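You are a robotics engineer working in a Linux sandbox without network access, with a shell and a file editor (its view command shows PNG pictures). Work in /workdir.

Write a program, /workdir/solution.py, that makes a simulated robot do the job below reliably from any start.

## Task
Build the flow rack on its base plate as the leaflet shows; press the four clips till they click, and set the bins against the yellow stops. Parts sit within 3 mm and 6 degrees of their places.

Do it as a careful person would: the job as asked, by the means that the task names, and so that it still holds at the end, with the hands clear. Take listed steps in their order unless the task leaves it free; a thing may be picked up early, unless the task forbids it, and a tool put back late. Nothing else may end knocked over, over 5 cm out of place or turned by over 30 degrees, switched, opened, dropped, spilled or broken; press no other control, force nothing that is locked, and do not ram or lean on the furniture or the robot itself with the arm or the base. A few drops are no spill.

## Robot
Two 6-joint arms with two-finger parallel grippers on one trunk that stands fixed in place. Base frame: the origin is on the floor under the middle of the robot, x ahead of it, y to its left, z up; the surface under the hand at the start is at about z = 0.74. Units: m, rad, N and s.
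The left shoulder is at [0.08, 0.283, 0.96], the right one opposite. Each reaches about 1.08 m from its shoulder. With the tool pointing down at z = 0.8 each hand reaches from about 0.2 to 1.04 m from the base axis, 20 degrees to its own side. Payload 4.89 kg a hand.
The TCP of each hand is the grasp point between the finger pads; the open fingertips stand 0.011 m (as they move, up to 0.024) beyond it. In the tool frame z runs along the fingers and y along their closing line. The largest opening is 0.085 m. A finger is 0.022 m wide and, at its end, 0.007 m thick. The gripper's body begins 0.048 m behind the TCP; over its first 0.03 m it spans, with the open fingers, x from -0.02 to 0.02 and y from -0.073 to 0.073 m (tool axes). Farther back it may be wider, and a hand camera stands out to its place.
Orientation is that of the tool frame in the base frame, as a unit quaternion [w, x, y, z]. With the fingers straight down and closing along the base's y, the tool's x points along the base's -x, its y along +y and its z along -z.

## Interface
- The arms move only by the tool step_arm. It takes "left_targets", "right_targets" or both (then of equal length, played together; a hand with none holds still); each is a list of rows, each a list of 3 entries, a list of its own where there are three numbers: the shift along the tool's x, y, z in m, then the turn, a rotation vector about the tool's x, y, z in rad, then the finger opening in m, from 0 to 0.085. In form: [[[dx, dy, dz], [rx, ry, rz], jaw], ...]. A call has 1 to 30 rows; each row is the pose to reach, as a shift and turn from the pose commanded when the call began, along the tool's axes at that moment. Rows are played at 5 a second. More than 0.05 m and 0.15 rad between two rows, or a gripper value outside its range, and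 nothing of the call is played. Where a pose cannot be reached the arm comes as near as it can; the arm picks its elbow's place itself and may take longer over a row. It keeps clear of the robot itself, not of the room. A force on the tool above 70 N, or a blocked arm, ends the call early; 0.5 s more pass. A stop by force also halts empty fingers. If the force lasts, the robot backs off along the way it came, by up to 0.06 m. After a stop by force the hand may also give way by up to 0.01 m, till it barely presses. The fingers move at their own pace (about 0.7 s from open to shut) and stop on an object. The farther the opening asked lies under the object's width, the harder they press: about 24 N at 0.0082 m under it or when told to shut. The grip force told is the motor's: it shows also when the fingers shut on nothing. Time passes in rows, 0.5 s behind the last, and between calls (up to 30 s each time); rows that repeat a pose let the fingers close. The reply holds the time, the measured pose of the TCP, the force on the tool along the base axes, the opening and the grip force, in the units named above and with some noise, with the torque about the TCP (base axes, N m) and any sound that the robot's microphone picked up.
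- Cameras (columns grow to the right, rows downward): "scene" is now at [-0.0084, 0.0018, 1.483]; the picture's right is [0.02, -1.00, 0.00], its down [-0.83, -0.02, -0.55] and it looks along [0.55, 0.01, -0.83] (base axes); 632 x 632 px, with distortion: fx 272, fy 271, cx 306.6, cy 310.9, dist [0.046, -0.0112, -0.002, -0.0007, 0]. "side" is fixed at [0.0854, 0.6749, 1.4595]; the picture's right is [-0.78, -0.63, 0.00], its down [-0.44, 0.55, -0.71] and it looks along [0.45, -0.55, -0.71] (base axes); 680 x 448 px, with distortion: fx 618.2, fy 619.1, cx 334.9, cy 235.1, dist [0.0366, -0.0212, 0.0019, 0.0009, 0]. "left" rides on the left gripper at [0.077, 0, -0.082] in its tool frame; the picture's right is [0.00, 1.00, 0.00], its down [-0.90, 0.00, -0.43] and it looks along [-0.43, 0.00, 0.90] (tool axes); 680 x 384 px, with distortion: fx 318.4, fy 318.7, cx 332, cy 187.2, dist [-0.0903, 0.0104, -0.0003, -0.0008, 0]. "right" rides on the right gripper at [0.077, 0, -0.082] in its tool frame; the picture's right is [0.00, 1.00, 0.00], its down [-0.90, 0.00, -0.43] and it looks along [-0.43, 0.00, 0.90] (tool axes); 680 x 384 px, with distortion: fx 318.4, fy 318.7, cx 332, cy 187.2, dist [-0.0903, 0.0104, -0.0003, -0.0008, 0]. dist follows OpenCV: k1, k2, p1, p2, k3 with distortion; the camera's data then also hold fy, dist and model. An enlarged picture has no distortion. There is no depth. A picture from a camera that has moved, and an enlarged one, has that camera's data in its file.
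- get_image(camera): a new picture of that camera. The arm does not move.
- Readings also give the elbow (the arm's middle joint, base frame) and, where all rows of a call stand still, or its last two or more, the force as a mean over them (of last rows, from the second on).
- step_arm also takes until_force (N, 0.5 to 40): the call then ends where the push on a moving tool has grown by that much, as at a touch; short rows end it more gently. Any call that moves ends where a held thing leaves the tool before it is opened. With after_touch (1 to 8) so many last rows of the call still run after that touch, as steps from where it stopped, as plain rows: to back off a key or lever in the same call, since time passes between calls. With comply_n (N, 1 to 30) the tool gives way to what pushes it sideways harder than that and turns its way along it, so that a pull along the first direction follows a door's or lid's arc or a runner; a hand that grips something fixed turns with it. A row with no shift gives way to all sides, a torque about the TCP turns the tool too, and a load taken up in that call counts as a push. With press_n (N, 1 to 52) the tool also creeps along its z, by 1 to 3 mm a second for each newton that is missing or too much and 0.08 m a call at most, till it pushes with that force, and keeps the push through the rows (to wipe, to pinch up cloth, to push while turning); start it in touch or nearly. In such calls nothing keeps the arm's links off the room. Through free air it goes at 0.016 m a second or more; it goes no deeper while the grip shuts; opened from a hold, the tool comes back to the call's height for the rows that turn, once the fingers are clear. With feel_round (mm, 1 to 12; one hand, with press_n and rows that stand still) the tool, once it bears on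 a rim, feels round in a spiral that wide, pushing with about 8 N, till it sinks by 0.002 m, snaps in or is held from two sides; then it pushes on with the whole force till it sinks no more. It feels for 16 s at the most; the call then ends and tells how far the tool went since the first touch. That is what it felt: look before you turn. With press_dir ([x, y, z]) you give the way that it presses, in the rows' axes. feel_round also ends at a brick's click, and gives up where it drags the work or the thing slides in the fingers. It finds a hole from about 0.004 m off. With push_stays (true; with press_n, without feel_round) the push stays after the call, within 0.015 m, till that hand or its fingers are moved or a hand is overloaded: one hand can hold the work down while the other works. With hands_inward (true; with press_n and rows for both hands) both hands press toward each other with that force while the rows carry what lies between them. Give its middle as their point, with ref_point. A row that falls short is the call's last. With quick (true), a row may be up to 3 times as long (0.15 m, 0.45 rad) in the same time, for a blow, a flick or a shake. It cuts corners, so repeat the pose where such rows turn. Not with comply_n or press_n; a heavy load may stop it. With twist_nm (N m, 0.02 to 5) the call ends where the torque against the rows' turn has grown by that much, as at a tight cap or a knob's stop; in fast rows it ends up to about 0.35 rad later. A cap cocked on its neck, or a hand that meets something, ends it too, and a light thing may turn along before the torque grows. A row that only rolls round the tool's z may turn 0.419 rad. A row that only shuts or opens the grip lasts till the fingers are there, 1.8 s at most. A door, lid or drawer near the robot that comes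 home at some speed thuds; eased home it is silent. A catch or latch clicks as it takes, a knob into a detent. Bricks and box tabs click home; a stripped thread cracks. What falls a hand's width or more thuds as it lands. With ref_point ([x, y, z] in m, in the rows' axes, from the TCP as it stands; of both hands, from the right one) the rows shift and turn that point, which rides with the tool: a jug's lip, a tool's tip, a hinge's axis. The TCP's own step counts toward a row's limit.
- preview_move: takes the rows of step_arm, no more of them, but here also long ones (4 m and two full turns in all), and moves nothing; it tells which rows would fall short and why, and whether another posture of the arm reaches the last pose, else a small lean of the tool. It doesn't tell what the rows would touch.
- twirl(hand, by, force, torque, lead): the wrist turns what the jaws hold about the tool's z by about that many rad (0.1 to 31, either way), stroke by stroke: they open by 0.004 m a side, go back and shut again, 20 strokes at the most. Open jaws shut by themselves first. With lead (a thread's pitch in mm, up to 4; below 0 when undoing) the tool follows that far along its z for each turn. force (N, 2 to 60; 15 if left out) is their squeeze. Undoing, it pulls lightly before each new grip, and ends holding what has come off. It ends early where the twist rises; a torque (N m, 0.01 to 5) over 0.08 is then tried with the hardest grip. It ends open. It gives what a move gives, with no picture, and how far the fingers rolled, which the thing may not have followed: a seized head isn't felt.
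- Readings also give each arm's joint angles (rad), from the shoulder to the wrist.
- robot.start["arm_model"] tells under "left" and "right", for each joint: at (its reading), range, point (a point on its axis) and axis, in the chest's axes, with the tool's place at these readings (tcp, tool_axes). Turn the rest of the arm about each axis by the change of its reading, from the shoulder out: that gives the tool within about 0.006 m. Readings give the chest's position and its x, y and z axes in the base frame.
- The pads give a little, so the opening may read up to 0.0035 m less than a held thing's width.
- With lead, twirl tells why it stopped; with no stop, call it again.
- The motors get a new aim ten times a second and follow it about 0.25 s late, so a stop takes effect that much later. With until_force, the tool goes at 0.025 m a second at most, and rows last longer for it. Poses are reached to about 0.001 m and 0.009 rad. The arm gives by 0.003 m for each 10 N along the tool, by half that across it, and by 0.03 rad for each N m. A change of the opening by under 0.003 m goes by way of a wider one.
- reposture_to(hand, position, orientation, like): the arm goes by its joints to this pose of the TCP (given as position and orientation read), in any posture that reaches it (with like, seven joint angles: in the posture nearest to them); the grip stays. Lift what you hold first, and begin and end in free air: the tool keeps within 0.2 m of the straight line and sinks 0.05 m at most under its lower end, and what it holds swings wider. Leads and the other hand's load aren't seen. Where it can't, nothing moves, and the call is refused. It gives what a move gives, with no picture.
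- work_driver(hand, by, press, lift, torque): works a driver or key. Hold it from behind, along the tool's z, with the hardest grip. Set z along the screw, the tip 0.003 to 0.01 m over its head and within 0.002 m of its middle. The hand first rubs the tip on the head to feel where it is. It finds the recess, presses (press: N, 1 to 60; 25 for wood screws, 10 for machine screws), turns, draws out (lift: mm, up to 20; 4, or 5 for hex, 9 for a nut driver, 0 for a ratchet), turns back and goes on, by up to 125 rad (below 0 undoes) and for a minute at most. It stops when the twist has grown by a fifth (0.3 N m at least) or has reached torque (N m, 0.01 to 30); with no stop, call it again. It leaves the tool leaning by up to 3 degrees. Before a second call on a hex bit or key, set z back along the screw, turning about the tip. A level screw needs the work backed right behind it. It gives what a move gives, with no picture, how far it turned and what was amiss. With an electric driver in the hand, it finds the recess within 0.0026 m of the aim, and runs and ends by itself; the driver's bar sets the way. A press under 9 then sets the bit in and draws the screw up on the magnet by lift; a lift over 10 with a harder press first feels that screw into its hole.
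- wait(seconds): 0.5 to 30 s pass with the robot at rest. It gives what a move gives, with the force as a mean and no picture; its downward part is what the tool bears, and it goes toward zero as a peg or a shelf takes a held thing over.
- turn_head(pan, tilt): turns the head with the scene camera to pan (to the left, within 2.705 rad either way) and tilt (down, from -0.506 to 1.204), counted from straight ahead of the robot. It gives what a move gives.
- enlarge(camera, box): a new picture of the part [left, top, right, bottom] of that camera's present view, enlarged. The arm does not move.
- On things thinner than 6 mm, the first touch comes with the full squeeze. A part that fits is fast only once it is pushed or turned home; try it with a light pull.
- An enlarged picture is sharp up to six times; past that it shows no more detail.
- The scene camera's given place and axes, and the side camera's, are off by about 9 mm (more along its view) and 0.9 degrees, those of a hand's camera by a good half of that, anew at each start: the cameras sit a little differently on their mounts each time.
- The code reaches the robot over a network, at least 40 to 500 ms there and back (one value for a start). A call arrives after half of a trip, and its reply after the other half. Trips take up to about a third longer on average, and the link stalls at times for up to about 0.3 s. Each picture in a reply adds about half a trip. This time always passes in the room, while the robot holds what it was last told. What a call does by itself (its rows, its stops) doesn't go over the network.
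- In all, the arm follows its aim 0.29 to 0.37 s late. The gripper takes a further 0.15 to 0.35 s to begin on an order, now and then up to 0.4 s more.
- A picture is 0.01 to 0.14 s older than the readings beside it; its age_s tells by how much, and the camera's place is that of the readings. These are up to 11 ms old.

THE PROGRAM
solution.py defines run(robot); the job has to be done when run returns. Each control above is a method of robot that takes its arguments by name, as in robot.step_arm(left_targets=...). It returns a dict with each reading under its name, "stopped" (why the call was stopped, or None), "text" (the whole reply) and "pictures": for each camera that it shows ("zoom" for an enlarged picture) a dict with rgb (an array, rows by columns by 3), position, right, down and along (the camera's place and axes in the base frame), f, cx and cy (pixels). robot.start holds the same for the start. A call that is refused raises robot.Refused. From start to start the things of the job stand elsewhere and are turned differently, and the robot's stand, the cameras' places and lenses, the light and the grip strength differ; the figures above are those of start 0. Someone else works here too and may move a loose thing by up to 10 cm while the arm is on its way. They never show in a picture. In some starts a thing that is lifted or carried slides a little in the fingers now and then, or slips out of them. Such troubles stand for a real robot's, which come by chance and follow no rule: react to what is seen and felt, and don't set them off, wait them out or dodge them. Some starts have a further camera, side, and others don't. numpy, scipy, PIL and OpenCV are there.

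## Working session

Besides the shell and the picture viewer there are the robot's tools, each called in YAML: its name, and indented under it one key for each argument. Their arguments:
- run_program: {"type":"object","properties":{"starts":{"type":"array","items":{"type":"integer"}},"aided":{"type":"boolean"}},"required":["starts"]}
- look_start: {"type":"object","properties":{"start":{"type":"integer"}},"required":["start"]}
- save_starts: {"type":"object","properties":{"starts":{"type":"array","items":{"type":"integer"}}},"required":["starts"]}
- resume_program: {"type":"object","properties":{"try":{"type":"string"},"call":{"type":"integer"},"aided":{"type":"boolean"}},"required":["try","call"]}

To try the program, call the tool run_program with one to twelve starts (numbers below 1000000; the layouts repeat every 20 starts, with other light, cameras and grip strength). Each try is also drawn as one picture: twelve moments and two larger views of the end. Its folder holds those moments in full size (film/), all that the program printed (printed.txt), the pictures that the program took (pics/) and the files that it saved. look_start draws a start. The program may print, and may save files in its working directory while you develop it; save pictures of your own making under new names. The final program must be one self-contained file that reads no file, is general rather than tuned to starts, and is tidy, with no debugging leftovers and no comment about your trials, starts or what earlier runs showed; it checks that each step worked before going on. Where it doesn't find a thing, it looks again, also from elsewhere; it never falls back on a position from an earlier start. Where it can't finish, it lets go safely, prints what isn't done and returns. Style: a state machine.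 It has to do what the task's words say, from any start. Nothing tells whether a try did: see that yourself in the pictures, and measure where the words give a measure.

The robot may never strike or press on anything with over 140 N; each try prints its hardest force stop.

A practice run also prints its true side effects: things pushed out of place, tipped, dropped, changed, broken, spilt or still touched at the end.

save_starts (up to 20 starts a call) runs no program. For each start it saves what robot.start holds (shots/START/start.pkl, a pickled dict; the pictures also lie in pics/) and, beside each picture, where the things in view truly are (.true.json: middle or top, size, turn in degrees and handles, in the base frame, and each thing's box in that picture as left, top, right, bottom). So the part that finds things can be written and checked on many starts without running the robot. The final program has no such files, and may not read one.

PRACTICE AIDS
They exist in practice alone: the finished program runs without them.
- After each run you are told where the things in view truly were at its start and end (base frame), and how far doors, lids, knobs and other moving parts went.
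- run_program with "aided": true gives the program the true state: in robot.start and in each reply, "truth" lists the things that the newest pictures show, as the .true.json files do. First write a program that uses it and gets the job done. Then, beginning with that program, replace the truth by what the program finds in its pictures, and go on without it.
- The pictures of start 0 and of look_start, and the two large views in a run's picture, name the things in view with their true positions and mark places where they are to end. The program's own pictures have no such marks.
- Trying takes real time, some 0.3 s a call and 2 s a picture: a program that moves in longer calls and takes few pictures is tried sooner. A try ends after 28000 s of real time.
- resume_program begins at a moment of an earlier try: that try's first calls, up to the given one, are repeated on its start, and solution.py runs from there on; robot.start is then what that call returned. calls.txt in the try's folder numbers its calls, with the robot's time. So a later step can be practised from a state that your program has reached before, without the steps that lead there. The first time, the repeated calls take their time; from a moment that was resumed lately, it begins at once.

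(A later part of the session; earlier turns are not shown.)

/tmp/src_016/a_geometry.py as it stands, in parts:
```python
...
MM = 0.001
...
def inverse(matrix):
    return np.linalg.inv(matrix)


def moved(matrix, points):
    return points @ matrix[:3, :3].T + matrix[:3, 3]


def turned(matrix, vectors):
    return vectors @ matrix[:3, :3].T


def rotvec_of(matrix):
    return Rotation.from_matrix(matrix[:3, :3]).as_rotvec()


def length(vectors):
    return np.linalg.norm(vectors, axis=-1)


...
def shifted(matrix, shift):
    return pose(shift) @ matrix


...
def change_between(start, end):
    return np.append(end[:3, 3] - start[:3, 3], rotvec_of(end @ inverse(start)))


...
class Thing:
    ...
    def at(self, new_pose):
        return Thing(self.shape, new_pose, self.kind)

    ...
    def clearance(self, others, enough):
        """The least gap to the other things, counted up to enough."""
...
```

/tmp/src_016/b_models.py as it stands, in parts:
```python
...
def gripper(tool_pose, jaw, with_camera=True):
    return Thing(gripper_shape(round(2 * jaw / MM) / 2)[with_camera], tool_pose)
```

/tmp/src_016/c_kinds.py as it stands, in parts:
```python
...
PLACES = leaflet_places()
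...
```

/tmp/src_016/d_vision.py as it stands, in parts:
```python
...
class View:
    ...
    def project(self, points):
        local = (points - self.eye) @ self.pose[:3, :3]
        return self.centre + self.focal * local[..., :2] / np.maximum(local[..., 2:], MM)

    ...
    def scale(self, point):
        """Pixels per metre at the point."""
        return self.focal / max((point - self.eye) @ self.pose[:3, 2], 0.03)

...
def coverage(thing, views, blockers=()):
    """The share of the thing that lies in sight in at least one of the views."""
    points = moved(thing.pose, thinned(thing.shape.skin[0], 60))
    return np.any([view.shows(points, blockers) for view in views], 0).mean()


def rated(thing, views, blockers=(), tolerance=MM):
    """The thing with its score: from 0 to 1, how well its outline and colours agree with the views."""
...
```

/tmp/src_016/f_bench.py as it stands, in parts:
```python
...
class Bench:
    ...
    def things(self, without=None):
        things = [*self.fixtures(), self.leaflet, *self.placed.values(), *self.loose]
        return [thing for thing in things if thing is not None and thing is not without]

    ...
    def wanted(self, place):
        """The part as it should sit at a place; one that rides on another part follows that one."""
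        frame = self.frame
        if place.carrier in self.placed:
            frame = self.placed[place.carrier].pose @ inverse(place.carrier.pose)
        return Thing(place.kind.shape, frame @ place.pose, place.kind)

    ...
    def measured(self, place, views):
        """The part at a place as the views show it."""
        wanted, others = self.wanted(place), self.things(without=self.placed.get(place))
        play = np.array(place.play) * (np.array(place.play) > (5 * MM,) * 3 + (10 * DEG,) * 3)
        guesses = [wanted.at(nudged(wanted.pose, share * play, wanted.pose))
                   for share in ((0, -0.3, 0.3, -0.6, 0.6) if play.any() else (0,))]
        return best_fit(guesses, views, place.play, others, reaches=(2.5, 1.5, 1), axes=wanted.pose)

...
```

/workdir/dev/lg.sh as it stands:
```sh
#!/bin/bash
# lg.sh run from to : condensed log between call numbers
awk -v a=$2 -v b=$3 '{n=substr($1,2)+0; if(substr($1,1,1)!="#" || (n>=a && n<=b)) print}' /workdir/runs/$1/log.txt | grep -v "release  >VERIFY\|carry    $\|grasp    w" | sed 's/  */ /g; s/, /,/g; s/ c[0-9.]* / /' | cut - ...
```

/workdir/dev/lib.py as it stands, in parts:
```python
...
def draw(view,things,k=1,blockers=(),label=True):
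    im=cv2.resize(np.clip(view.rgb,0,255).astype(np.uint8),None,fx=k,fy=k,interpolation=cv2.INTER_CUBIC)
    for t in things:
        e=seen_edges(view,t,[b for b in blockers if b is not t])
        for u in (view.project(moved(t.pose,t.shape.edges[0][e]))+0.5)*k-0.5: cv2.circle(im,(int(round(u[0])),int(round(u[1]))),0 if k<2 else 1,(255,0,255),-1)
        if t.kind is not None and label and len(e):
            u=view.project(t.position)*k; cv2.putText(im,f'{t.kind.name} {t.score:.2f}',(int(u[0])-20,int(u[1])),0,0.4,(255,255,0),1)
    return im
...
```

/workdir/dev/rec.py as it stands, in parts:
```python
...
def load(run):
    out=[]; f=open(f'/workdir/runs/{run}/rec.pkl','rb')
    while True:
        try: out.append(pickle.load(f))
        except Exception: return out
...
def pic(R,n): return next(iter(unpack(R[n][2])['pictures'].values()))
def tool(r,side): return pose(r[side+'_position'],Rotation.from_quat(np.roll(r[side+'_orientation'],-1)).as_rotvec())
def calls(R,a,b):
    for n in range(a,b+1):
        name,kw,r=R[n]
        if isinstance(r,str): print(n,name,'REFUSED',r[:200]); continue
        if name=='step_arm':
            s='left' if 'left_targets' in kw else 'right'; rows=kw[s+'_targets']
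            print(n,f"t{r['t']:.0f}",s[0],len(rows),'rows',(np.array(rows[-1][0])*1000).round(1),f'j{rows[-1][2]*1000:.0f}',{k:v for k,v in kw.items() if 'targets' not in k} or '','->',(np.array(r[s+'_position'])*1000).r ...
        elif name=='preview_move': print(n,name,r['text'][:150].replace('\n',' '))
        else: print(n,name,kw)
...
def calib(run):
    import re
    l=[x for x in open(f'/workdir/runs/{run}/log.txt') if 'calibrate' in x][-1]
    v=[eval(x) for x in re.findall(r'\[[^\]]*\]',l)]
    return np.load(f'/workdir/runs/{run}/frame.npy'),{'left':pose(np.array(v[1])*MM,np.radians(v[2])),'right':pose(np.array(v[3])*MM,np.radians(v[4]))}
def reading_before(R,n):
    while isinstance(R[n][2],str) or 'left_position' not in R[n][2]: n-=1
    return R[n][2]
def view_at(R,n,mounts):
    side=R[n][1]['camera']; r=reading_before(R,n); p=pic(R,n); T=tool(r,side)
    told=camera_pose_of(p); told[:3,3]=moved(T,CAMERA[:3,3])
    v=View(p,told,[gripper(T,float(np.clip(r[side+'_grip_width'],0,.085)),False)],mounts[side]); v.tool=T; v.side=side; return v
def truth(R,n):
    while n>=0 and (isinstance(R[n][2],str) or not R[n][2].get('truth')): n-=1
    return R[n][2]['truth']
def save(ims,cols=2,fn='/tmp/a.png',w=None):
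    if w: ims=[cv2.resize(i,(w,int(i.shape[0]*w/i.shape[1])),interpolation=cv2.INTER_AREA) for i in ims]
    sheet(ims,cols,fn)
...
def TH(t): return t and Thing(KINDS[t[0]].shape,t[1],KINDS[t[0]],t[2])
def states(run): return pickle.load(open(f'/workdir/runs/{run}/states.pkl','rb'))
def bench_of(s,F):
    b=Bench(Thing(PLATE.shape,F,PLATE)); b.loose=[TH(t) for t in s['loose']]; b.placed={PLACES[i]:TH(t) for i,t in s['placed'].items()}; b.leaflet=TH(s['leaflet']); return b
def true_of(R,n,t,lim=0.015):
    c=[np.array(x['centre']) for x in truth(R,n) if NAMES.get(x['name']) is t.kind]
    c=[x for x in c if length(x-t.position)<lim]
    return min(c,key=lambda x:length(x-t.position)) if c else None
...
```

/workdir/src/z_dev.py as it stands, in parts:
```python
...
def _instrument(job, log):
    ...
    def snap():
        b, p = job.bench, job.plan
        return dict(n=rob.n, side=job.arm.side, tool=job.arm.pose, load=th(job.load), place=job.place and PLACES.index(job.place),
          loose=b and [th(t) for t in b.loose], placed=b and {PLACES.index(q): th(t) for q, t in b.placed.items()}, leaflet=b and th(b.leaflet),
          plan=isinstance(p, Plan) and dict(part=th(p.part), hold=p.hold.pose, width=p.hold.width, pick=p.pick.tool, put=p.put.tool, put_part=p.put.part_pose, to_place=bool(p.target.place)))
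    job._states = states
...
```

```bash
cd /workdir/dev; export OMP_NUM_THREADS=1; cat > tseat.py <<'EOF'
"""tseat.py kind runs: believed load against the truth at each align, rack frame"""
from rec import *
for run in sys.argv[2:]:
    R=load(run); S=states(run); F,M=calib(run); print(run)
    loc=lambda v:(turned(inverse(F),v)*1e3).round(1)
    for k,(nm,a,b) in enumerate(S):
        if nm=='align' and b['load'] and sys.argv[1] in b['load'][0] and b['plan']['to_place']:
            t=TH(b['load']); t=t.at(b['tool']@t.pose); tr=true_of(R,b['n'],t,.05)
            pl=PLACES[b['place']]; c=pl.carrier and TH(b['placed'][PLACES.index(pl.carrier)]); ct=c and true_of(R,b['n'],c)
            n=next(n for n in range(b['n']+1,len(R)) if R[n][2].get('stopped')); r=R[n][2]; T=tool(r,b['side'])
            L=T@TH(b['load']).pose
            print(' ',b['n'],b['side'][0],'load err',tr is not None and loc(t.position-tr),'carrier err',c and loc(c.position-ct),'stop',loc(L[:3,3]-b['plan']['put_part'][:3,3]),np.degrees(turned(inverse(F),rotvec_of(L@inverse(b['plan']['put_part'])))).round(1),'F',turned(inverse(F),np.array(r[b['side']+'_ft_force'])).round(),S[k+2][0])
EOF
python3 tseat.py bin 015_start33 015_start22 015_start36;python3 tseat.py sign 015_start33 015_start38 015_start28 015_start22
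```

```text
015_start33
  424 r load err [ 0.3 -0.  -0.3] carrier err [-0.   0.4 -0.2] stop [3.8 0.3 1. ] [-0.  -0.3 -0. ] F [-0.  0. -0.] release
  442 r load err [ 1.  -0.3  0.1] carrier err [ 0.8 -3.4 -0.2] stop [ 1.1 -0.5 12.4] [-0.1  0.1  0. ] F [-0.  1.  0.] align
  446 r load err [ 0.8 -0.2 -0. ] carrier err [ 0.8 -3.4 -0.2] stop [ 2.1  0.3 11.8] [-0.1 -0.   0. ] F [ 0. -0. -0.] align
  450 r load err [ 0.2  0.2 -0.4] carrier err [ 0.8 -2.  -0.2] stop [5.8 0.7 1.3] [ 0.1 -0.2  0. ] F [0. 0. 0.] release
015_start22
  382 r load err [-0.1 -0.4 -0.9] carrier err [ 0.1 -0.3 -0.8] stop [4.3 0.1 1.2] [ 0.1  0.  -0.2] F [-1. -1.  1.] release
  400 r load err [-0.  -0.4 -1.2] carrier err [-0.8 -3.9 -1. ] stop [ 1.6  0.1 12.5] [-0.5  0.   0.3] F [ 1. -0.  1.] align
  404 r load err [-0.1 -0.3 -1.6] carrier err [-0.8 -3.9 -1. ] stop [ 2.   0.2 12.7] [ 0.2 -0.  -0.3] F [ 1. -0.  1.] align
  408 r load err [ 0.2  0.1 -1.1] carrier err [-0.8 -3.9 -1. ] stop [ 3.2 -0.1 12.5] [-0.2 -0.2  0.2] F [-0. -1.  2.] align
  412 r load err [-0.7  0.1 -0.9] carrier err [-0.8 -3.9 -1. ] stop [ 2.3 -0.   0.4] [-0.   0.1  0.1] F [-1. -0.  2.] release
015_start36
  359 r load err [ 0.3 -0.3 -0.6] carrier err [-0.8 -0.1 -0.6] stop [4.5 0.3 1. ] [-0.2  0.1 -0.4] F [-1. -1.  1.] release
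  377 r load err [ 0.2  0.3 -0.8] carrier err [-0.1 -2.9 -0.6] stop [ 1.4  0.1 12.4] [ 0.  -0.2  0.1] F [-0.  0.  1.] align
  381 r load err [-0.1 -0.3 -0.5] carrier err [-0.1 -2.9 -0.6] stop [4.4 0.4 1.3] [-0.3 -0.2  0.1] F [-1. -0.  1.] release
015_start33
  468 r load err [-0.  -0.1 -0.6] carrier err None stop [ 0.  -0.5 10.1] [ 0.   0.1 -0. ] F [ 0. -0.  0.] align
  472 r load err [-0.6  0.5 -0.2] carrier err None stop [-0.6  0.1  8. ] [-0.1  0.3  0.1] F [-1. -2. -1.] align
  476 r load err [-1.1  0.1 -0.9] carrier err None stop [ 0.4  0.7 10.2] [-0.   0.   0.1] F [-4.  0.  2.] align
  480 r load err [-0.6 -0.6 -0.5] carrier err None stop [-0.9  0.3  8. ] [-0.   0.   0.1] F [-0. -2. -1.] align
  484 r load err [-0.7 -0.4 -0. ] carrier err None stop [-0.8  0.2  8. ] [-0.2 -0.   0.1] F [-1. -2. -1.] align
  488 r load err [-0.7 -0.2 -1. ] carrier err None stop [-0.9 -1.4  8.8] [ 0.3  0.  -0.1] F [-0. -0. -1.] recover
  520 r load err [-0.6 -0.2  0.6] carrier err None stop [-0.8  0.3  9.1] [-0.1  0.2 -0. ] F [-1. -2. -0.] align
  524 r load err [-0.4 -0.4  0.4] carrier err None stop [-0.8 -0.   8.6] [-0.   0.3 -0. ] F [-2.  1. -0.] align
  528 r load err [-0.3 -0.4  0.5] carrier err None stop [ 0.2  0.6 10.7] [0.  0.2 0.2] F [-4.  1.  1.] align
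  532 r load err [-0.8  0.5 -0.2] carrier err None stop [-0.7 -0.8  0.8] [-0.2 -0.   0.1] F [-2.  1.  0.] release
015_start38
  422 l load err [ 0.2 -0.4 -1.2] carrier err None stop [-1.8  0.9 11.2] [0.1 0.3 0.1] F [0. 0. 0.] align
  426 l load err [ 0.5 -0.  -1.1] carrier err None stop [ 0.4 -0.6  0. ] [ 0.1 -0.2 -0.3] F [-0. -0.  1.] release
015_start28
  569 r load err [1.1 0.3 0.2] carrier err None stop [ 0.8 -0.1  0.3] [-0.1 -0.6  0. ] F [ 0. -0.  1.] release
  723 r load err [-0.3 -0.  -0.8] carrier err None stop [ 0.6 -0.6 -1. ] [-0.3 -0.4  0.1] F [ 1. -1.  1.] release
015_start22
  430 r load err [ 1.  -0.1 -1.6] carrier err None stop [1.2 1.3 0.1] [ 0.  -0.5 -0.2] F [2. 2. 1.] release
```

```bash
cd /workdir/dev; export OMP_NUM_THREADS=1; cat > tmoved.py <<'EOF'
"""tmoved.py runs: placed parts that truly moved by >1.2 mm after being placed"""
from rec import *
for run in sys.argv[1:]:
    R=load(run); S=states(run); F,M=calib(run); last={}; out=[]
    for k,(nm,a,b) in enumerate(S):
        for i,t in (b['placed'] or {}).items():
            tr=true_of(R,b['n'],TH(t),.03)
            if tr is None: continue
            if i in last and length(tr-last[i])>1.5e-3:
                p=b['plan']; out.append(f"  {b['n']} {nm} {p and p['part'][0]} {b['side'][0]}: {PLACES[i]} {(turned(inverse(F),tr-last[i])*1e3).round(1)}")
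            last[i]=tr
    print(run,*out,sep='\n')
EOF
python3 tmoved.py $(cd ../runs; ls -d 015_* 009_*) ; grep -h "choose   track (right)" ../runs/015_*/log.txt | cut -c1-160
```

```text
009_start0
  231 carry rail l: cream post (back left) [-1.  1.  1.]
  231 carry rail l: saddle (back left) [-2.  2.  0.]
009_start10
#355    760+0   c0.4  choose   track (right) right track at [877.5, -57.2, 757.8] -> track (right) h0.0 w56 tilt 0/11 gap 6.0/1.5
#302    686+0   c0.4  choose   track (right) right track at [503.9, -100.4, 758.8] -> track (right) h0.0 w56 tilt 0/11 gap 6.0/1.5
#476   1165+15  c1.7  choose   track (right) left track at [544.6, 197.4, 765.4] -> [513.0, 230.1, 758.6] h8.0 w4 tilt 52/15 gap 6.0/6.0
#503   1227+0   c0.5  choose   track (right) left track at [513.6, 230.2, 758.6] -> track (right) h0.0 w56 tilt 0/11 gap 6.0/1.5
#396    864+0   c0.4  choose   track (right) right track at [890.6, -153.5, 758.5] -> track (right) h0.0 w56 tilt 0/11 gap 6.0/1.5
#332    724+0   c0.3  choose   track (right) right track at [903.4, -83.4, 758.1] -> track (right) h0.0 w56 tilt 0/11 gap 6.0/1.5
#306    629+0   c0.4  choose   track (right) right track at [515.4, 241.8, 758.7] -> track (right) h0.0 w56 tilt 0/11 gap 6.0/1.5
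#347    833+19  c0.4  choose   track (right) right track at [494.2, -544.9, 757.8] -> track (right) h0.0 w56 tilt 0/11 gap 6.0/1.5Traceback (most recent call last):
  File "/workdir/dev/tmoved.py", line 4, in <module>
    R=load(run); S=states(run); F,M=calib(run); last={}; out=[]
                   ~~~~~~^^^^^
  File "/workdir/dev/rec.py", line 62, in states
    def states(run): return pickle.load(open(f'/workdir/runs/{run}/states.pkl','rb'))
                                        ~~~~^^^^^^^^^^^^^^^^^^^^^^^^^^^^^^^^^^^^^^^^
FileNotFoundError: [Errno 2] No such file or directory: '/workdir/runs/009_start12/states.pkl'
```

```bash
cd /workdir/dev; export OMP_NUM_THREADS=1; python3 tmoved.py $(cd ../runs; ls 015_*/states.pkl 009_*/states.pkl | cut -d/ -f1); ./lg.sh 015_start22 338 371; python3 rec.py 015_start22 365 371 | cut -c1-200
```

```text
009_start0
  231 carry rail l: cream post (back left) [-1.  1.  1.]
  231 carry rail l: saddle (back left) [-2.  2.  0.]
009_start10
009_start2
009_start3
009_start4
009_start7
  332 release track r: track (left) [-0.   2.8  0. ]
  383 seat red bin r: cream post (back left) [-1.4 -0.   1. ]
  383 seat red bin r: saddle (back left) [-2.1 -0.7  0. ]
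  383 seat red bin r: clip (back left) [-2.8 -0.   0. ]
  383 seat red bin r: track (left) [-2.1 -2.1  0. ]
  385 release red bin r: clip (back left) [ 2.1 -0.7  0. ]
009_start9
  323 release track r: track (left) [-0.7  2.1  0. ]
015_start22
  370 release track r: track (left) [0.7 3.5 0. ]
  415 seat red bin r: track (left) [-0.7 -3.5  0. ]
015_start25
  318 release track r: track (left) [0. 2. 0.]
  351 seat red bin r: track (left) [-1. -2.  0.]
015_start28
  145 seat saddle l: cream post (back left) [-0.  -1.4  1. ]
  518 release track l: track (left) [0.  2.8 0. ]
  554 seat red bin r: track (left) [-0.7 -2.1  0. ]
  728 verify sign r: sign (front slot) [-2.1 -0.7  0. ]
015_start32
015_start33
  412 release track r: track (left) [-0.7  3.5  0. ]
015_start36
  347 release track r: track (left) [-0.   2.8  0. ]
  384 seat red bin r: track (left) [-0.7 -2.1  0. ]
015_start37
015_start38
#339 731+0 verify >CHOOSE 
#339 731+0 choose track (left) right track at [512.2,307.9,757.8] -> track (left) h0.0 w56 tilt 0/11 gap 6.0/6.0
#341 731+6 approach s0.68->0.86 [0.1,-0.3,0.0]
#349 750+0 align inhand [-0.4,-0.6,-1.1] [-0.0,-0.8,-0.0] s0.64
#350 750+5 seat off [-0.4,-0.5,0.1] [-0.1,0.1,-0.2] F[0.4,0.1,1.6] click False
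#354 760+0 verify >CHOOSE s0.80 [-0.2,-0.6,-0.0] [0.0,0.0,-0.3]
#355 760+0 choose track (right) right track at [877.5,-57.2,757.8] -> track (right) h0.0 w56 tilt 0/11 gap 6.0/1.5
#357 760+5 approach s0.80->0.84 [-0.2,-0.2,0.0]
#365 779+0 align inhand [0.0,-0.5,-0.3] [0.0,-0.2,-0.2] s0.64
#366 779+5 seat off [1.0,-0.4,0.3] [0.1,-0.2,-0.1] F[-0.3,-0.3,0.7] click False
#370 789+0 verify >CHOOSE s0.68 [0.8,-0.8,-0.0] [-0.0,0.0,-0.2]
#371 789+0 choose yellow bin (right) right yellow bin at [691.6,-137.9,759.8] -> yellow bin (right) h0.0 w48 tilt 0/11 gap 6.0/6.0
365 t779 r 22 rows [  -7.5  240.8 -141.7] j44  -> [669.6  66.4 912.6] F [-0.3  0.2 -0.8] w55.6  
366 enlarge {'camera': 'right', 'box': [171, 11, 489, 384]}
367 t782 r 7 rows [ 3.9 -0.2 19.6] j44 {'until_force': 5} -> [670.7  65.5 892.4] F [ 0.1 -0.4 -0.6] w55.6  
368 t784 r 17 rows [ 0.1  0.1 40.9] j44 {'until_force': 6} -> [673.9  69.  870.4] F [-0.3 -0.3  0.7] w55.6 stopped in row 9 (right hand): the force on the tool changed by as muc 
369 t786 r 3 rows [-0.  0.  0.] j59  -> [673.9  68.9 870.3] F [ 0.8 -0.5 -0.2] w59.3  
370 t789 r 9 rows [   0.    0. -100.] j59  -> [659.4  56.3 967.7] F [ 0.4 -0.8  0.6] w59.3  
371 enlarge {'camera': 'right', 'box': [245, 11, 414, 320]}
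```

```bash
cd /workdir/dev; export OMP_NUM_THREADS=1; python3 - <<'EOF'
from rec import *
import os
for run in sorted(d.split('/')[-2] for d in glob.glob('../runs/015_*/states.pkl')+glob.glob('../runs/009_*/states.pkl')):
    R=load(run); S=states(run); F,M=calib(run)
    for nm,a,b in S:
        if nm=='release' and a['place']==15 and a['plan']['to_place']:
            s=a['side']; r0=reading_before(R,a['n']); r1=R[a['n']+1][2]; L=TH(a['placed'][14])
            t0,t1=true_of(R,a['n'],L),true_of(R,b['n']+1,L); ta=true_of(R,a['n']+1,L)
            y=lambda p:round(moved(inverse(F),np.array(p))[1]*1e3,1)
            print(run,'w',r0[s+'_grip_width'],r1[s+'_grip_width'],'dt',round(r1['t']-r0['t'],1),'tool y',y(r0[s+'_position']),'left y',y(t0),y(ta),y(t1),'tool z',round(r0[s+'_position'][2],4))
EOF
sed -n '/def track_shape/,/^def /p' ../src/b_models.py
```

```text
009_start10 w 0.0558 0.0588 dt 2.0 tool y -36.4 left y 35.9 36.6 36.6 tool z 0.8731
009_start2 w 0.0559 0.0591 dt 2.1 tool y -36.6 left y 36.0 36.0 36.0 tool z 0.8717
009_start3 w 0.0559 0.0592 dt 2.1 tool y -36.4 left y 36.7 36.7 36.7 tool z 0.8712
009_start4 w 0.056 0.0586 dt 1.9 tool y -36.4 left y 36.2 36.2 36.2 tool z 0.8712
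009_start7 w 0.0562 0.0587 dt 2.6 tool y -35.9 left y 36.6 39.5 39.5 tool z 0.8782
009_start9 w 0.0562 0.0594 dt 2.6 tool y -36.4 left y 35.9 38.0 38.0 tool z 0.8667
015_start22 w 0.0556 0.0593 dt 1.6 tool y -36.7 left y 36.1 39.6 39.6 tool z 0.8704
015_start25 w 0.056 0.0591 dt 1.9 tool y -36.8 left y 36.3 38.3 38.3 tool z 0.8726
015_start28 w 0.0558 0.0595 dt 1.5 tool y -36.5 left y 37.0 39.9 39.9 tool z 0.871
015_start33 w 0.0556 0.0589 dt 1.9 tool y -35.6 left y 36.4 39.9 39.9 tool z 0.8701
015_start36 w 0.0557 0.059 dt 2.0 tool y -36.5 left y 36.2 39.0 39.0 tool z 0.8707
015_start37 w 0.0555 0.0585 dt 1.8 tool y -35.7 left y 36.2 37.2 37.2 tool z 0.8685
015_start38 w 0.0556 0.059 dt 2.1 tool y -36.6 left y 35.7 35.7 35.7 tool z 0.8679
def track_shape():
    fins = [("mirror", box((x, x + 4), (-20, 20), (0, 19))) for x in (-85.8, -50.6, 47.9, 80.5)]
    floor = ("grey", box((-95, 95), (-28, 28), (19, 22)))
    wall = np.concatenate([box((-95, 95), (25, 28), (22, 31)), box((-95, 95), (27, 28), (34,))])
    stop = ("yellow", box((-95, -91), (-25, 25), (22, 38)))
    return centred([floor, stop] + fins + mirrored([("grey", wall)], Y), 3 * MM)


def bin_shape(colour):
```

```bash
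cd /workdir/dev; export OMP_NUM_THREADS=1; python3 - <<'EOF'
from rec import *
run='015_start33'; R=load(run); S=states(run); F,M=calib(run)
print([ (x['name'][:9],(moved(inverse(F),np.array(x['centre']))*1e3).round(1).tolist()) for x in truth(R,537) if 'post' in x['name'] or 'sign' in x['name']])
for n in (469,470,474,478,533,534): 
    r=R[n][2]; print(n,R[n][1].get('until_force'),len(R[n][1]['right_targets']),r['stopped'],turned(inverse(F),np.array(r['right_ft_force'])).round(1),turned(inverse(F),np.array(r['right_ft_torque'])).round(2))
nm,a,b=[s for s in S if s[0]=='seat' and s[1]['n']==468][0]
B=bench_of(a,F); T=a['plan']['put']; print(turned(inverse(F),T[:3,:3].T))
for dz in (0,4,8,12,17):
    g=gripper(shifted(T,dz*MM*Z),.07); print(dz,sorted((round(float(g.clearance([o],.02)*1e3),1),o.kind.name if o.kind else '') for o in B.things())[:3])
save([pic(R,n)['rgb'] for n in (468,537)],2,w=680)
EOF
```

```text
[('long crea', [64.2, 84.4, 55.5]), ('long crea', [64.1, -85.3, 55.5]), ('short blu', [-65.9, 84.5, 43.5]), ('short blu', [-65.3, -85.9, 43.5]), ('green sig', [-106.2, -1.1, 31.5])]
469 5 12 None [-0.5 -0.2 -0.5] [-0.01  0.04  0.02]
470 11 16 stopped in row 4 (right hand): the force on the tool changed by as much as was asked; the commanded pose now lies on the row's line, as far along as the tool got [ 0.1 -0.4  0.5] [0.05 0.06 0.  ]
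474 11 16 stopped in row 4 (right hand): the force on the tool changed by as much as was asked; the commanded pose now lies on the row's line, as far along as the tool got [-1.4 -1.7 -1.4] [-0.1   0.07  0.05]
478 11 16 stopped in row 4 (right hand): the force on the tool changed by as much as was asked; the commanded pose now lies on the row's line, as far along as the tool got [-3.6  0.2  1.5] [0.08 0.11 0.08]
533 5 13 None [-0.1 -0.3 -0.7] [-0.02 -0.01  0.  ]
534 11 16 stopped in row 8 (right hand): the force on the tool changed by as much as was asked; the commanded pose now lies on the row's line, as far along as the tool got [-2.3  0.8  0.2] [0.   0.08 0.09]
[[ 0.866 -0.     0.5  ]
 [-0.    -1.     0.   ]
 [ 0.5   -0.    -0.866]]
0 [(4.0, 'red bin'), (4.0, 'yellow bin'), (5.4, 'base plate')]
4 [(7.9, 'red bin'), (7.9, 'yellow bin'), (9.4, 'base plate')]
8 [(11.8, 'red bin'), (11.8, 'yellow bin'), (13.4, 'base plate')]
12 [(15.7, 'red bin'), (15.7, 'yellow bin'), (16.7, 'track')]
17 [(15.7, 'track'), (15.9, 'track'), (18.6, 'yellow bin')]
```

View /tmp/a.png

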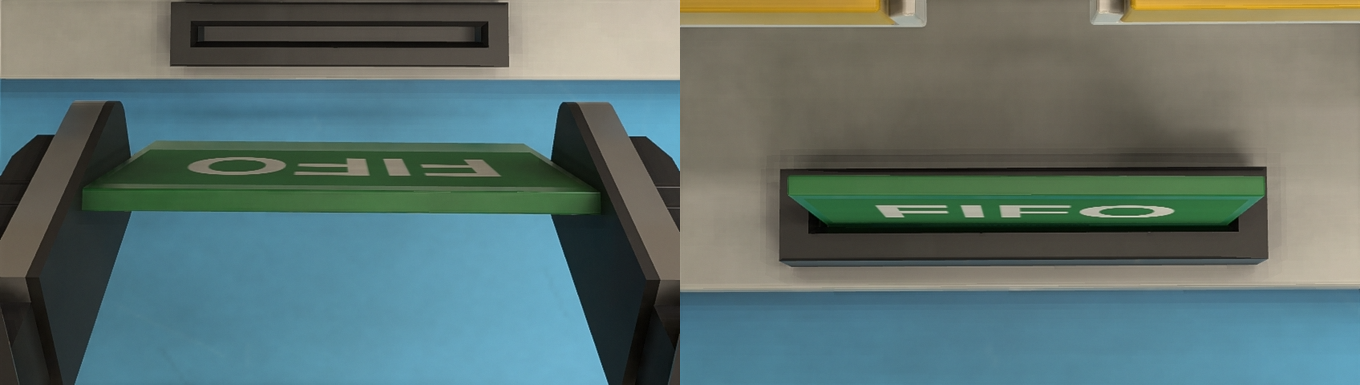

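```bash
cd /workdir/dev; ./lg.sh 015_start28 30 55 250; ./lg.sh 015_start28 196 345 170; ./lg.sh 015_start28 455 505 170;  ./lg.sh 015_start28 556 700 150
```

```text
#35 89+51 survey lack [] rai0.93 cre0.88 sig0.87 tra0.84 cre0.84 tra0.80 cli0.78 sad0.78 sad0.76 cli0.75 yel0.74 red0.74 cli0.73 blu0.69 cli0.68 blu0.68 sad0.66 rai0.64 sad0.64
#202 478+0 align inhand [0.3,0.0,-0.6] [0.0,-0.4,0.3] s0.74
#203 478+5 seat off [0.8,0.1,0.1] [-0.0,0.1,0.2] F[-0.1,-0.1,1.5] click False
#207 487+0 verify >CHOOSE s0.83 [0.3,-0.0,0.0] [0.0,0.0,0.1]
#208 487+0 choose rail (back) right rail at [769.1,-82.2,759.6] -> rail (back) h3.0 w28 tilt 15/15 gap 1.5/6.0
#210 487+14 approach >SEARCH s0.64->0.64 [0.0,0.0,0.0]
#223 examine clip s0.68 no s0.38 [764.7,16.2,943.2] up [-0.54,-0.31,0.79]
#213 501+128 search >!!Halted: stopped in row 4 (left hand): the arm was blocked; the commanded pose is now the measured one lack [('clip',1)] 
#247 629+0 recover 
#247 629+0 search >SURVEY lack [('clip',1)] 
#286 examine clip s0.75 OK s0.79 [330.0,41.1,752.1] up [0.0,-0.0,1.0]
#247 629+115 survey lack [] rai0.93 sig0.87 tra0.84 tra0.80 cli0.78 yel0.74 red0.74 cli0.68 rai0.74 cli0.76 cli0.79
#300 744+0 choose rail (back) left track at [833.1,-144.0,758.6] -> [541.3,201.8,765.4] h8.0 w4 tilt 30/37 gap 6.0/6.0
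#302 744+35 approach s0.84->0.88 [0.2,0.1,0.0]
#312 798+0 align inhand SLID [0.2,-1.0,0.6] [-0.0,11.7,0.2] s0.78
#313 798+5 seat off [0.2,1.3,0.5] [-0.0,0.0,0.1] F[0.1,0.2,1.0] click False
#317 examine track s0.00 OK s0.74 [544.6,197.4,765.4] up [-0.0,0.92,0.39]
#315 803+20 release >CHOOSE 
#325 822+31 choose rail (back) right rail at [768.0,-80.5,759.6] -> rail (back) h3.0 w28 tilt 30/15 gap 6.0/6.0
#330 854+13 approach s0.74->0.87 [-0.5,-0.3,0.0]
#339 882+0 align inhand SLID [-0.4,0.3,-0.5] [-0.0,1.9,-0.2] s0.85
#340 882+6 seat off [-0.0,-0.3,0.1] [-0.1,0.2,-0.2] F[-0.3,0.5,-0.9] click False
#344 892+0 verify >CHOOSE s0.79 [0.6,-0.4,0.0] [0.0,0.0,-0.0]
#345 892+0 choose rail (front) right rail at [732.2,-69.8,753.6] -> rail (front) h3.0 w28 tilt 0/0 gap 6.0/6.0
#455 1126+0 align inhand [0.5,0.2,-0.5] [0.0,0.2,-0.3] s0.75
#456 1126+6 seat off [1.1,-0.1,-1.2] [-0.2,-0.1,-0.2] F[-0.6,-0.3,1.9] click True
#460 1136+0 verify >CHOOSE 
#460 1136+0 choose track (left) right track at [480.5,220.8,758.6] -> track (left) h1.5 w56 tilt 0/11 gap 6.0/6.0
#462 1136+5 approach s0.80->0.83 [-0.2,0.4,0.0]
#470 1156+0 align inhand [0.1,0.2,-0.2] [-0.0,-0.4,-0.1] s0.70
#471 1156+5 seat off [0.2,0.3,-0.0] [-0.0,-0.0,0.1] F[-0.1,-0.6,1.4] click False
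#475 1165+0 verify >CHOOSE s0.79 [0.0,0.6,0.0] [-0.0,-0.0,0.1]
#476 1165+15 choose track (right) left track at [544.6,197.4,765.4] -> [513.0,230.1,758.6] h8.0 w4 tilt 52/15 gap 6.0/6.0
#481 1180+9 approach s0.74->0.76 [0.3,-0.6,0.0]
#491 1207+0 align inhand [-0.7,0.4,2.1] [0.0,0.0,-0.8] s0.88
#492 1207+5 seat off [0.3,-0.3,0.1] [-0.2,-0.2,0.1] F[0.0,0.6,0.0] click False
#496 examine track s0.00 OK s0.79 [513.6,230.2,758.6] up [0.0,0.0,1.0]
#494 1212+16 release >CHOOSE 
#503 1227+0 choose track (right) left track at [513.6,230.2,758.6] -> track (right) h0.0 w56 tilt 0/11 gap 6.0/1.5
#505 1227+18 approach s0.79->0.86 [0.2,-0.3,0.0]
#556 1350+0 verify >CHOOSE s0.83 [-0.3,0.7,0.0] [-0.0,-0.0,0.1]
#557 1350+0 choose sign (front slot) right sign at [492.1,-130.7,765.6] -> sign (front slot) h0.0 w70 tilt 30/30 gap 6.0/6.0
#559 1350+4 approach s0.87->0.84 [-0.7,0.1,0.0]
#568 1372+0 align inhand [-0.8,-0.0,-0.0] [-0.0,-0.6,0.2] s0.87
#569 1372+6 seat off [-0.8,0.1,0.3] [0.1,0.6,0.0] F[0.4,-0.3,0.8] click False
#573 1383+14 verify >CHOOSE s0.55 [-0.5,-0.6,0.0] [0.0,0.0,1.5]
#582 1397+0 choose None >INSPECT 
#582 1397+20 inspect >!!Halted: stopped in row 5 (left hand): the arm was blocked; the commanded pose is now the measured one cre0.90/0.5 cre0.89/0.4 
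#588 1417+0 recover 
#588 1417+2 search >!!Halted: stopped in row 3 (left hand): the arm was blocked; the commanded pose is now the measured one lack [] 
#590 1420+0 recover 
#590 1420+0 search >SURVEY lack [] 
#643 examine sign s0.52 OK s0.72 [590.2,-37.2,772.9] up [0.05,0.95,-0.29]
#590 1420+123 survey lack [] sig0.72
#643 1542+0 choose sign (front slot) right sign at [590.2,-37.2,772.9] -> [598.1,-194.2,741.1] h8.0 w46 tilt 45/45 gap 6.0/6.0
#645 1542+12 approach >SEARCH s0.72->0.72 [0.0,0.0,0.0]
#657 examine sign s0.54 no s0.54 [586.0,-34.4,773.2] up [-0.08,-0.02,-1.0]
#663 examine sign s0.49 no s0.77 [584.0,-28.2,783.9] up [0.01,0.76,-0.65]
#670 examine sign s0.47 OK s0.73 [590.0,-34.0,771.7] up [0.07,-0.06,1.0]
#648 1554+79 search >CHOOSE lack [] 
#676 1633+0 choose sign (front slot) right sign at [590.0,-34.0,771.7] -> sign (front slot) h4.0 w70 tilt 49/45 gap 6.0/6.0
#678 1633+16 approach s0.73->0.76 [1.0,1.0,0.0]
#682 1649+9 grasp >!!Halted: the fingers closed to 60 mm w60.0
#685 1658+6 recover 
#699 examine sign s0.64 no s0.45 [587.4,-35.7,769.8] up [0.31,0.0,-0.95]
#689 1664+62 search >CHOOSE lack [] 
```

```bash
cd /workdir/dev; export OMP_NUM_THREADS=1; python3 - <<'EOF'
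from rec import *
ims=[]
for run,a_,b_ in (('015_start28',573,643),('015_start22',434,443)):
    R=load(run); S=states(run); F,M=calib(run)
    s=[s for s in S if s[1]['n']==a_][0][1]; B=bench_of(s,F); w=B.wanted(PLACES[-1])
    for n in range(a_+1,b_+1):
        if R[n][0]=='enlarge':
            v=view_at(R,n,M); m=B.measured(PLACES[-1],[v]); cov=coverage(w,[v],B.things())
            print(run,n,'cov',cov.round(2),'score',round(rated(w,[v],B.things()).score,2),round(m.score,2),(change_between(w.pose,m.pose)*[1e3,1e3,1e3,57,57,57]).round(1))
            u=v.project(w.position).astype(int); h=int(v.scale(w.position)*.05)
            if cov>.2:
                im=np.pad(draw(v,[w],2,B.things(),False),((800,800),(800,800),(0,0))); ims.append(cv2.resize(im[800+2*(u[1]-h):800+2*(u[1]+h),800+2*(u[0]-h):800+2*(u[0]+h)],(340,340),interpolation=cv2.INTER_AREA)); cv2.putText(ims[-1],str(n),(5,20),0,.7,(255,255,0),2)
save(ims,5)
EOF
```

```text
015_start28 574 cov 0.75 score 0.51 0.55 [ 0.7 -0.5  0.   0.   0.  -0.3]
015_start28 579 cov 0.73 score 0.48 0.8 [1.2 0.2 0.  0.  0.  0.2]
015_start28 582 cov 0.75 score 0.58 0.71 [-1.9  1.2  0.   0.   0.   0.8]
015_start28 594 cov 0.0 score 0.0 0.0 [ 0.  0.  0.  0.  0. -0.]
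015_start28 597 cov 0.05 score 0.27 0.28 [-1.7 -1.3  0.   0.   0.   0. ]
015_start28 600 cov 0.38 score 0.14 0.32 [-2.6  2.7  0.   0.   0.   0.1]
015_start28 607 cov 0.03 score 0.0 0.0 [ 0.  0.  0.  0.  0. -0.]
015_start28 611 cov 0.75 score 0.47 0.59 [ 1.3 -0.5  0.   0.   0.   0.4]
015_start28 614 cov 0.0 score 0.0 0.0 [ 0.  0.  0.  0.  0. -0.]
015_start28 621 cov 0.0 score 0.0 0.0 [ 0.  0.  0.  0.  0. -0.]
015_start28 625 cov 0.75 score 0.31 0.51 [-1.9  1.7  0.   0.   0.   0.6]
015_start28 629 cov 0.0 score 0.0 0.0 [ 0.  0.  0.  0.  0. -0.]
015_start28 633 cov 0.75 score 0.33 0.52 [-2.   1.7  0.   0.   0.   0.6]
015_start28 636 cov 0.73 score 0.62 0.55 [-5.3  4.6  0.   0.   0.  -0.4]
015_start28 643 cov 0.75 score 0.42 0.51 [ 9.4 -7.9  0.   0.   0.  -0.9]
015_start22 435 cov 0.75 score 0.28 0.35 [-3.1  1.8  0.   0.   0.  -0.3]
015_start22 440 cov 0.75 score 0.66 0.61 [ 2.3 -2.1  0.   0.   0.   0.4]
015_start22 443 cov 0.73 score 0.45 0.85 [1.  1.1 0.  0.  0.  0.2]
```

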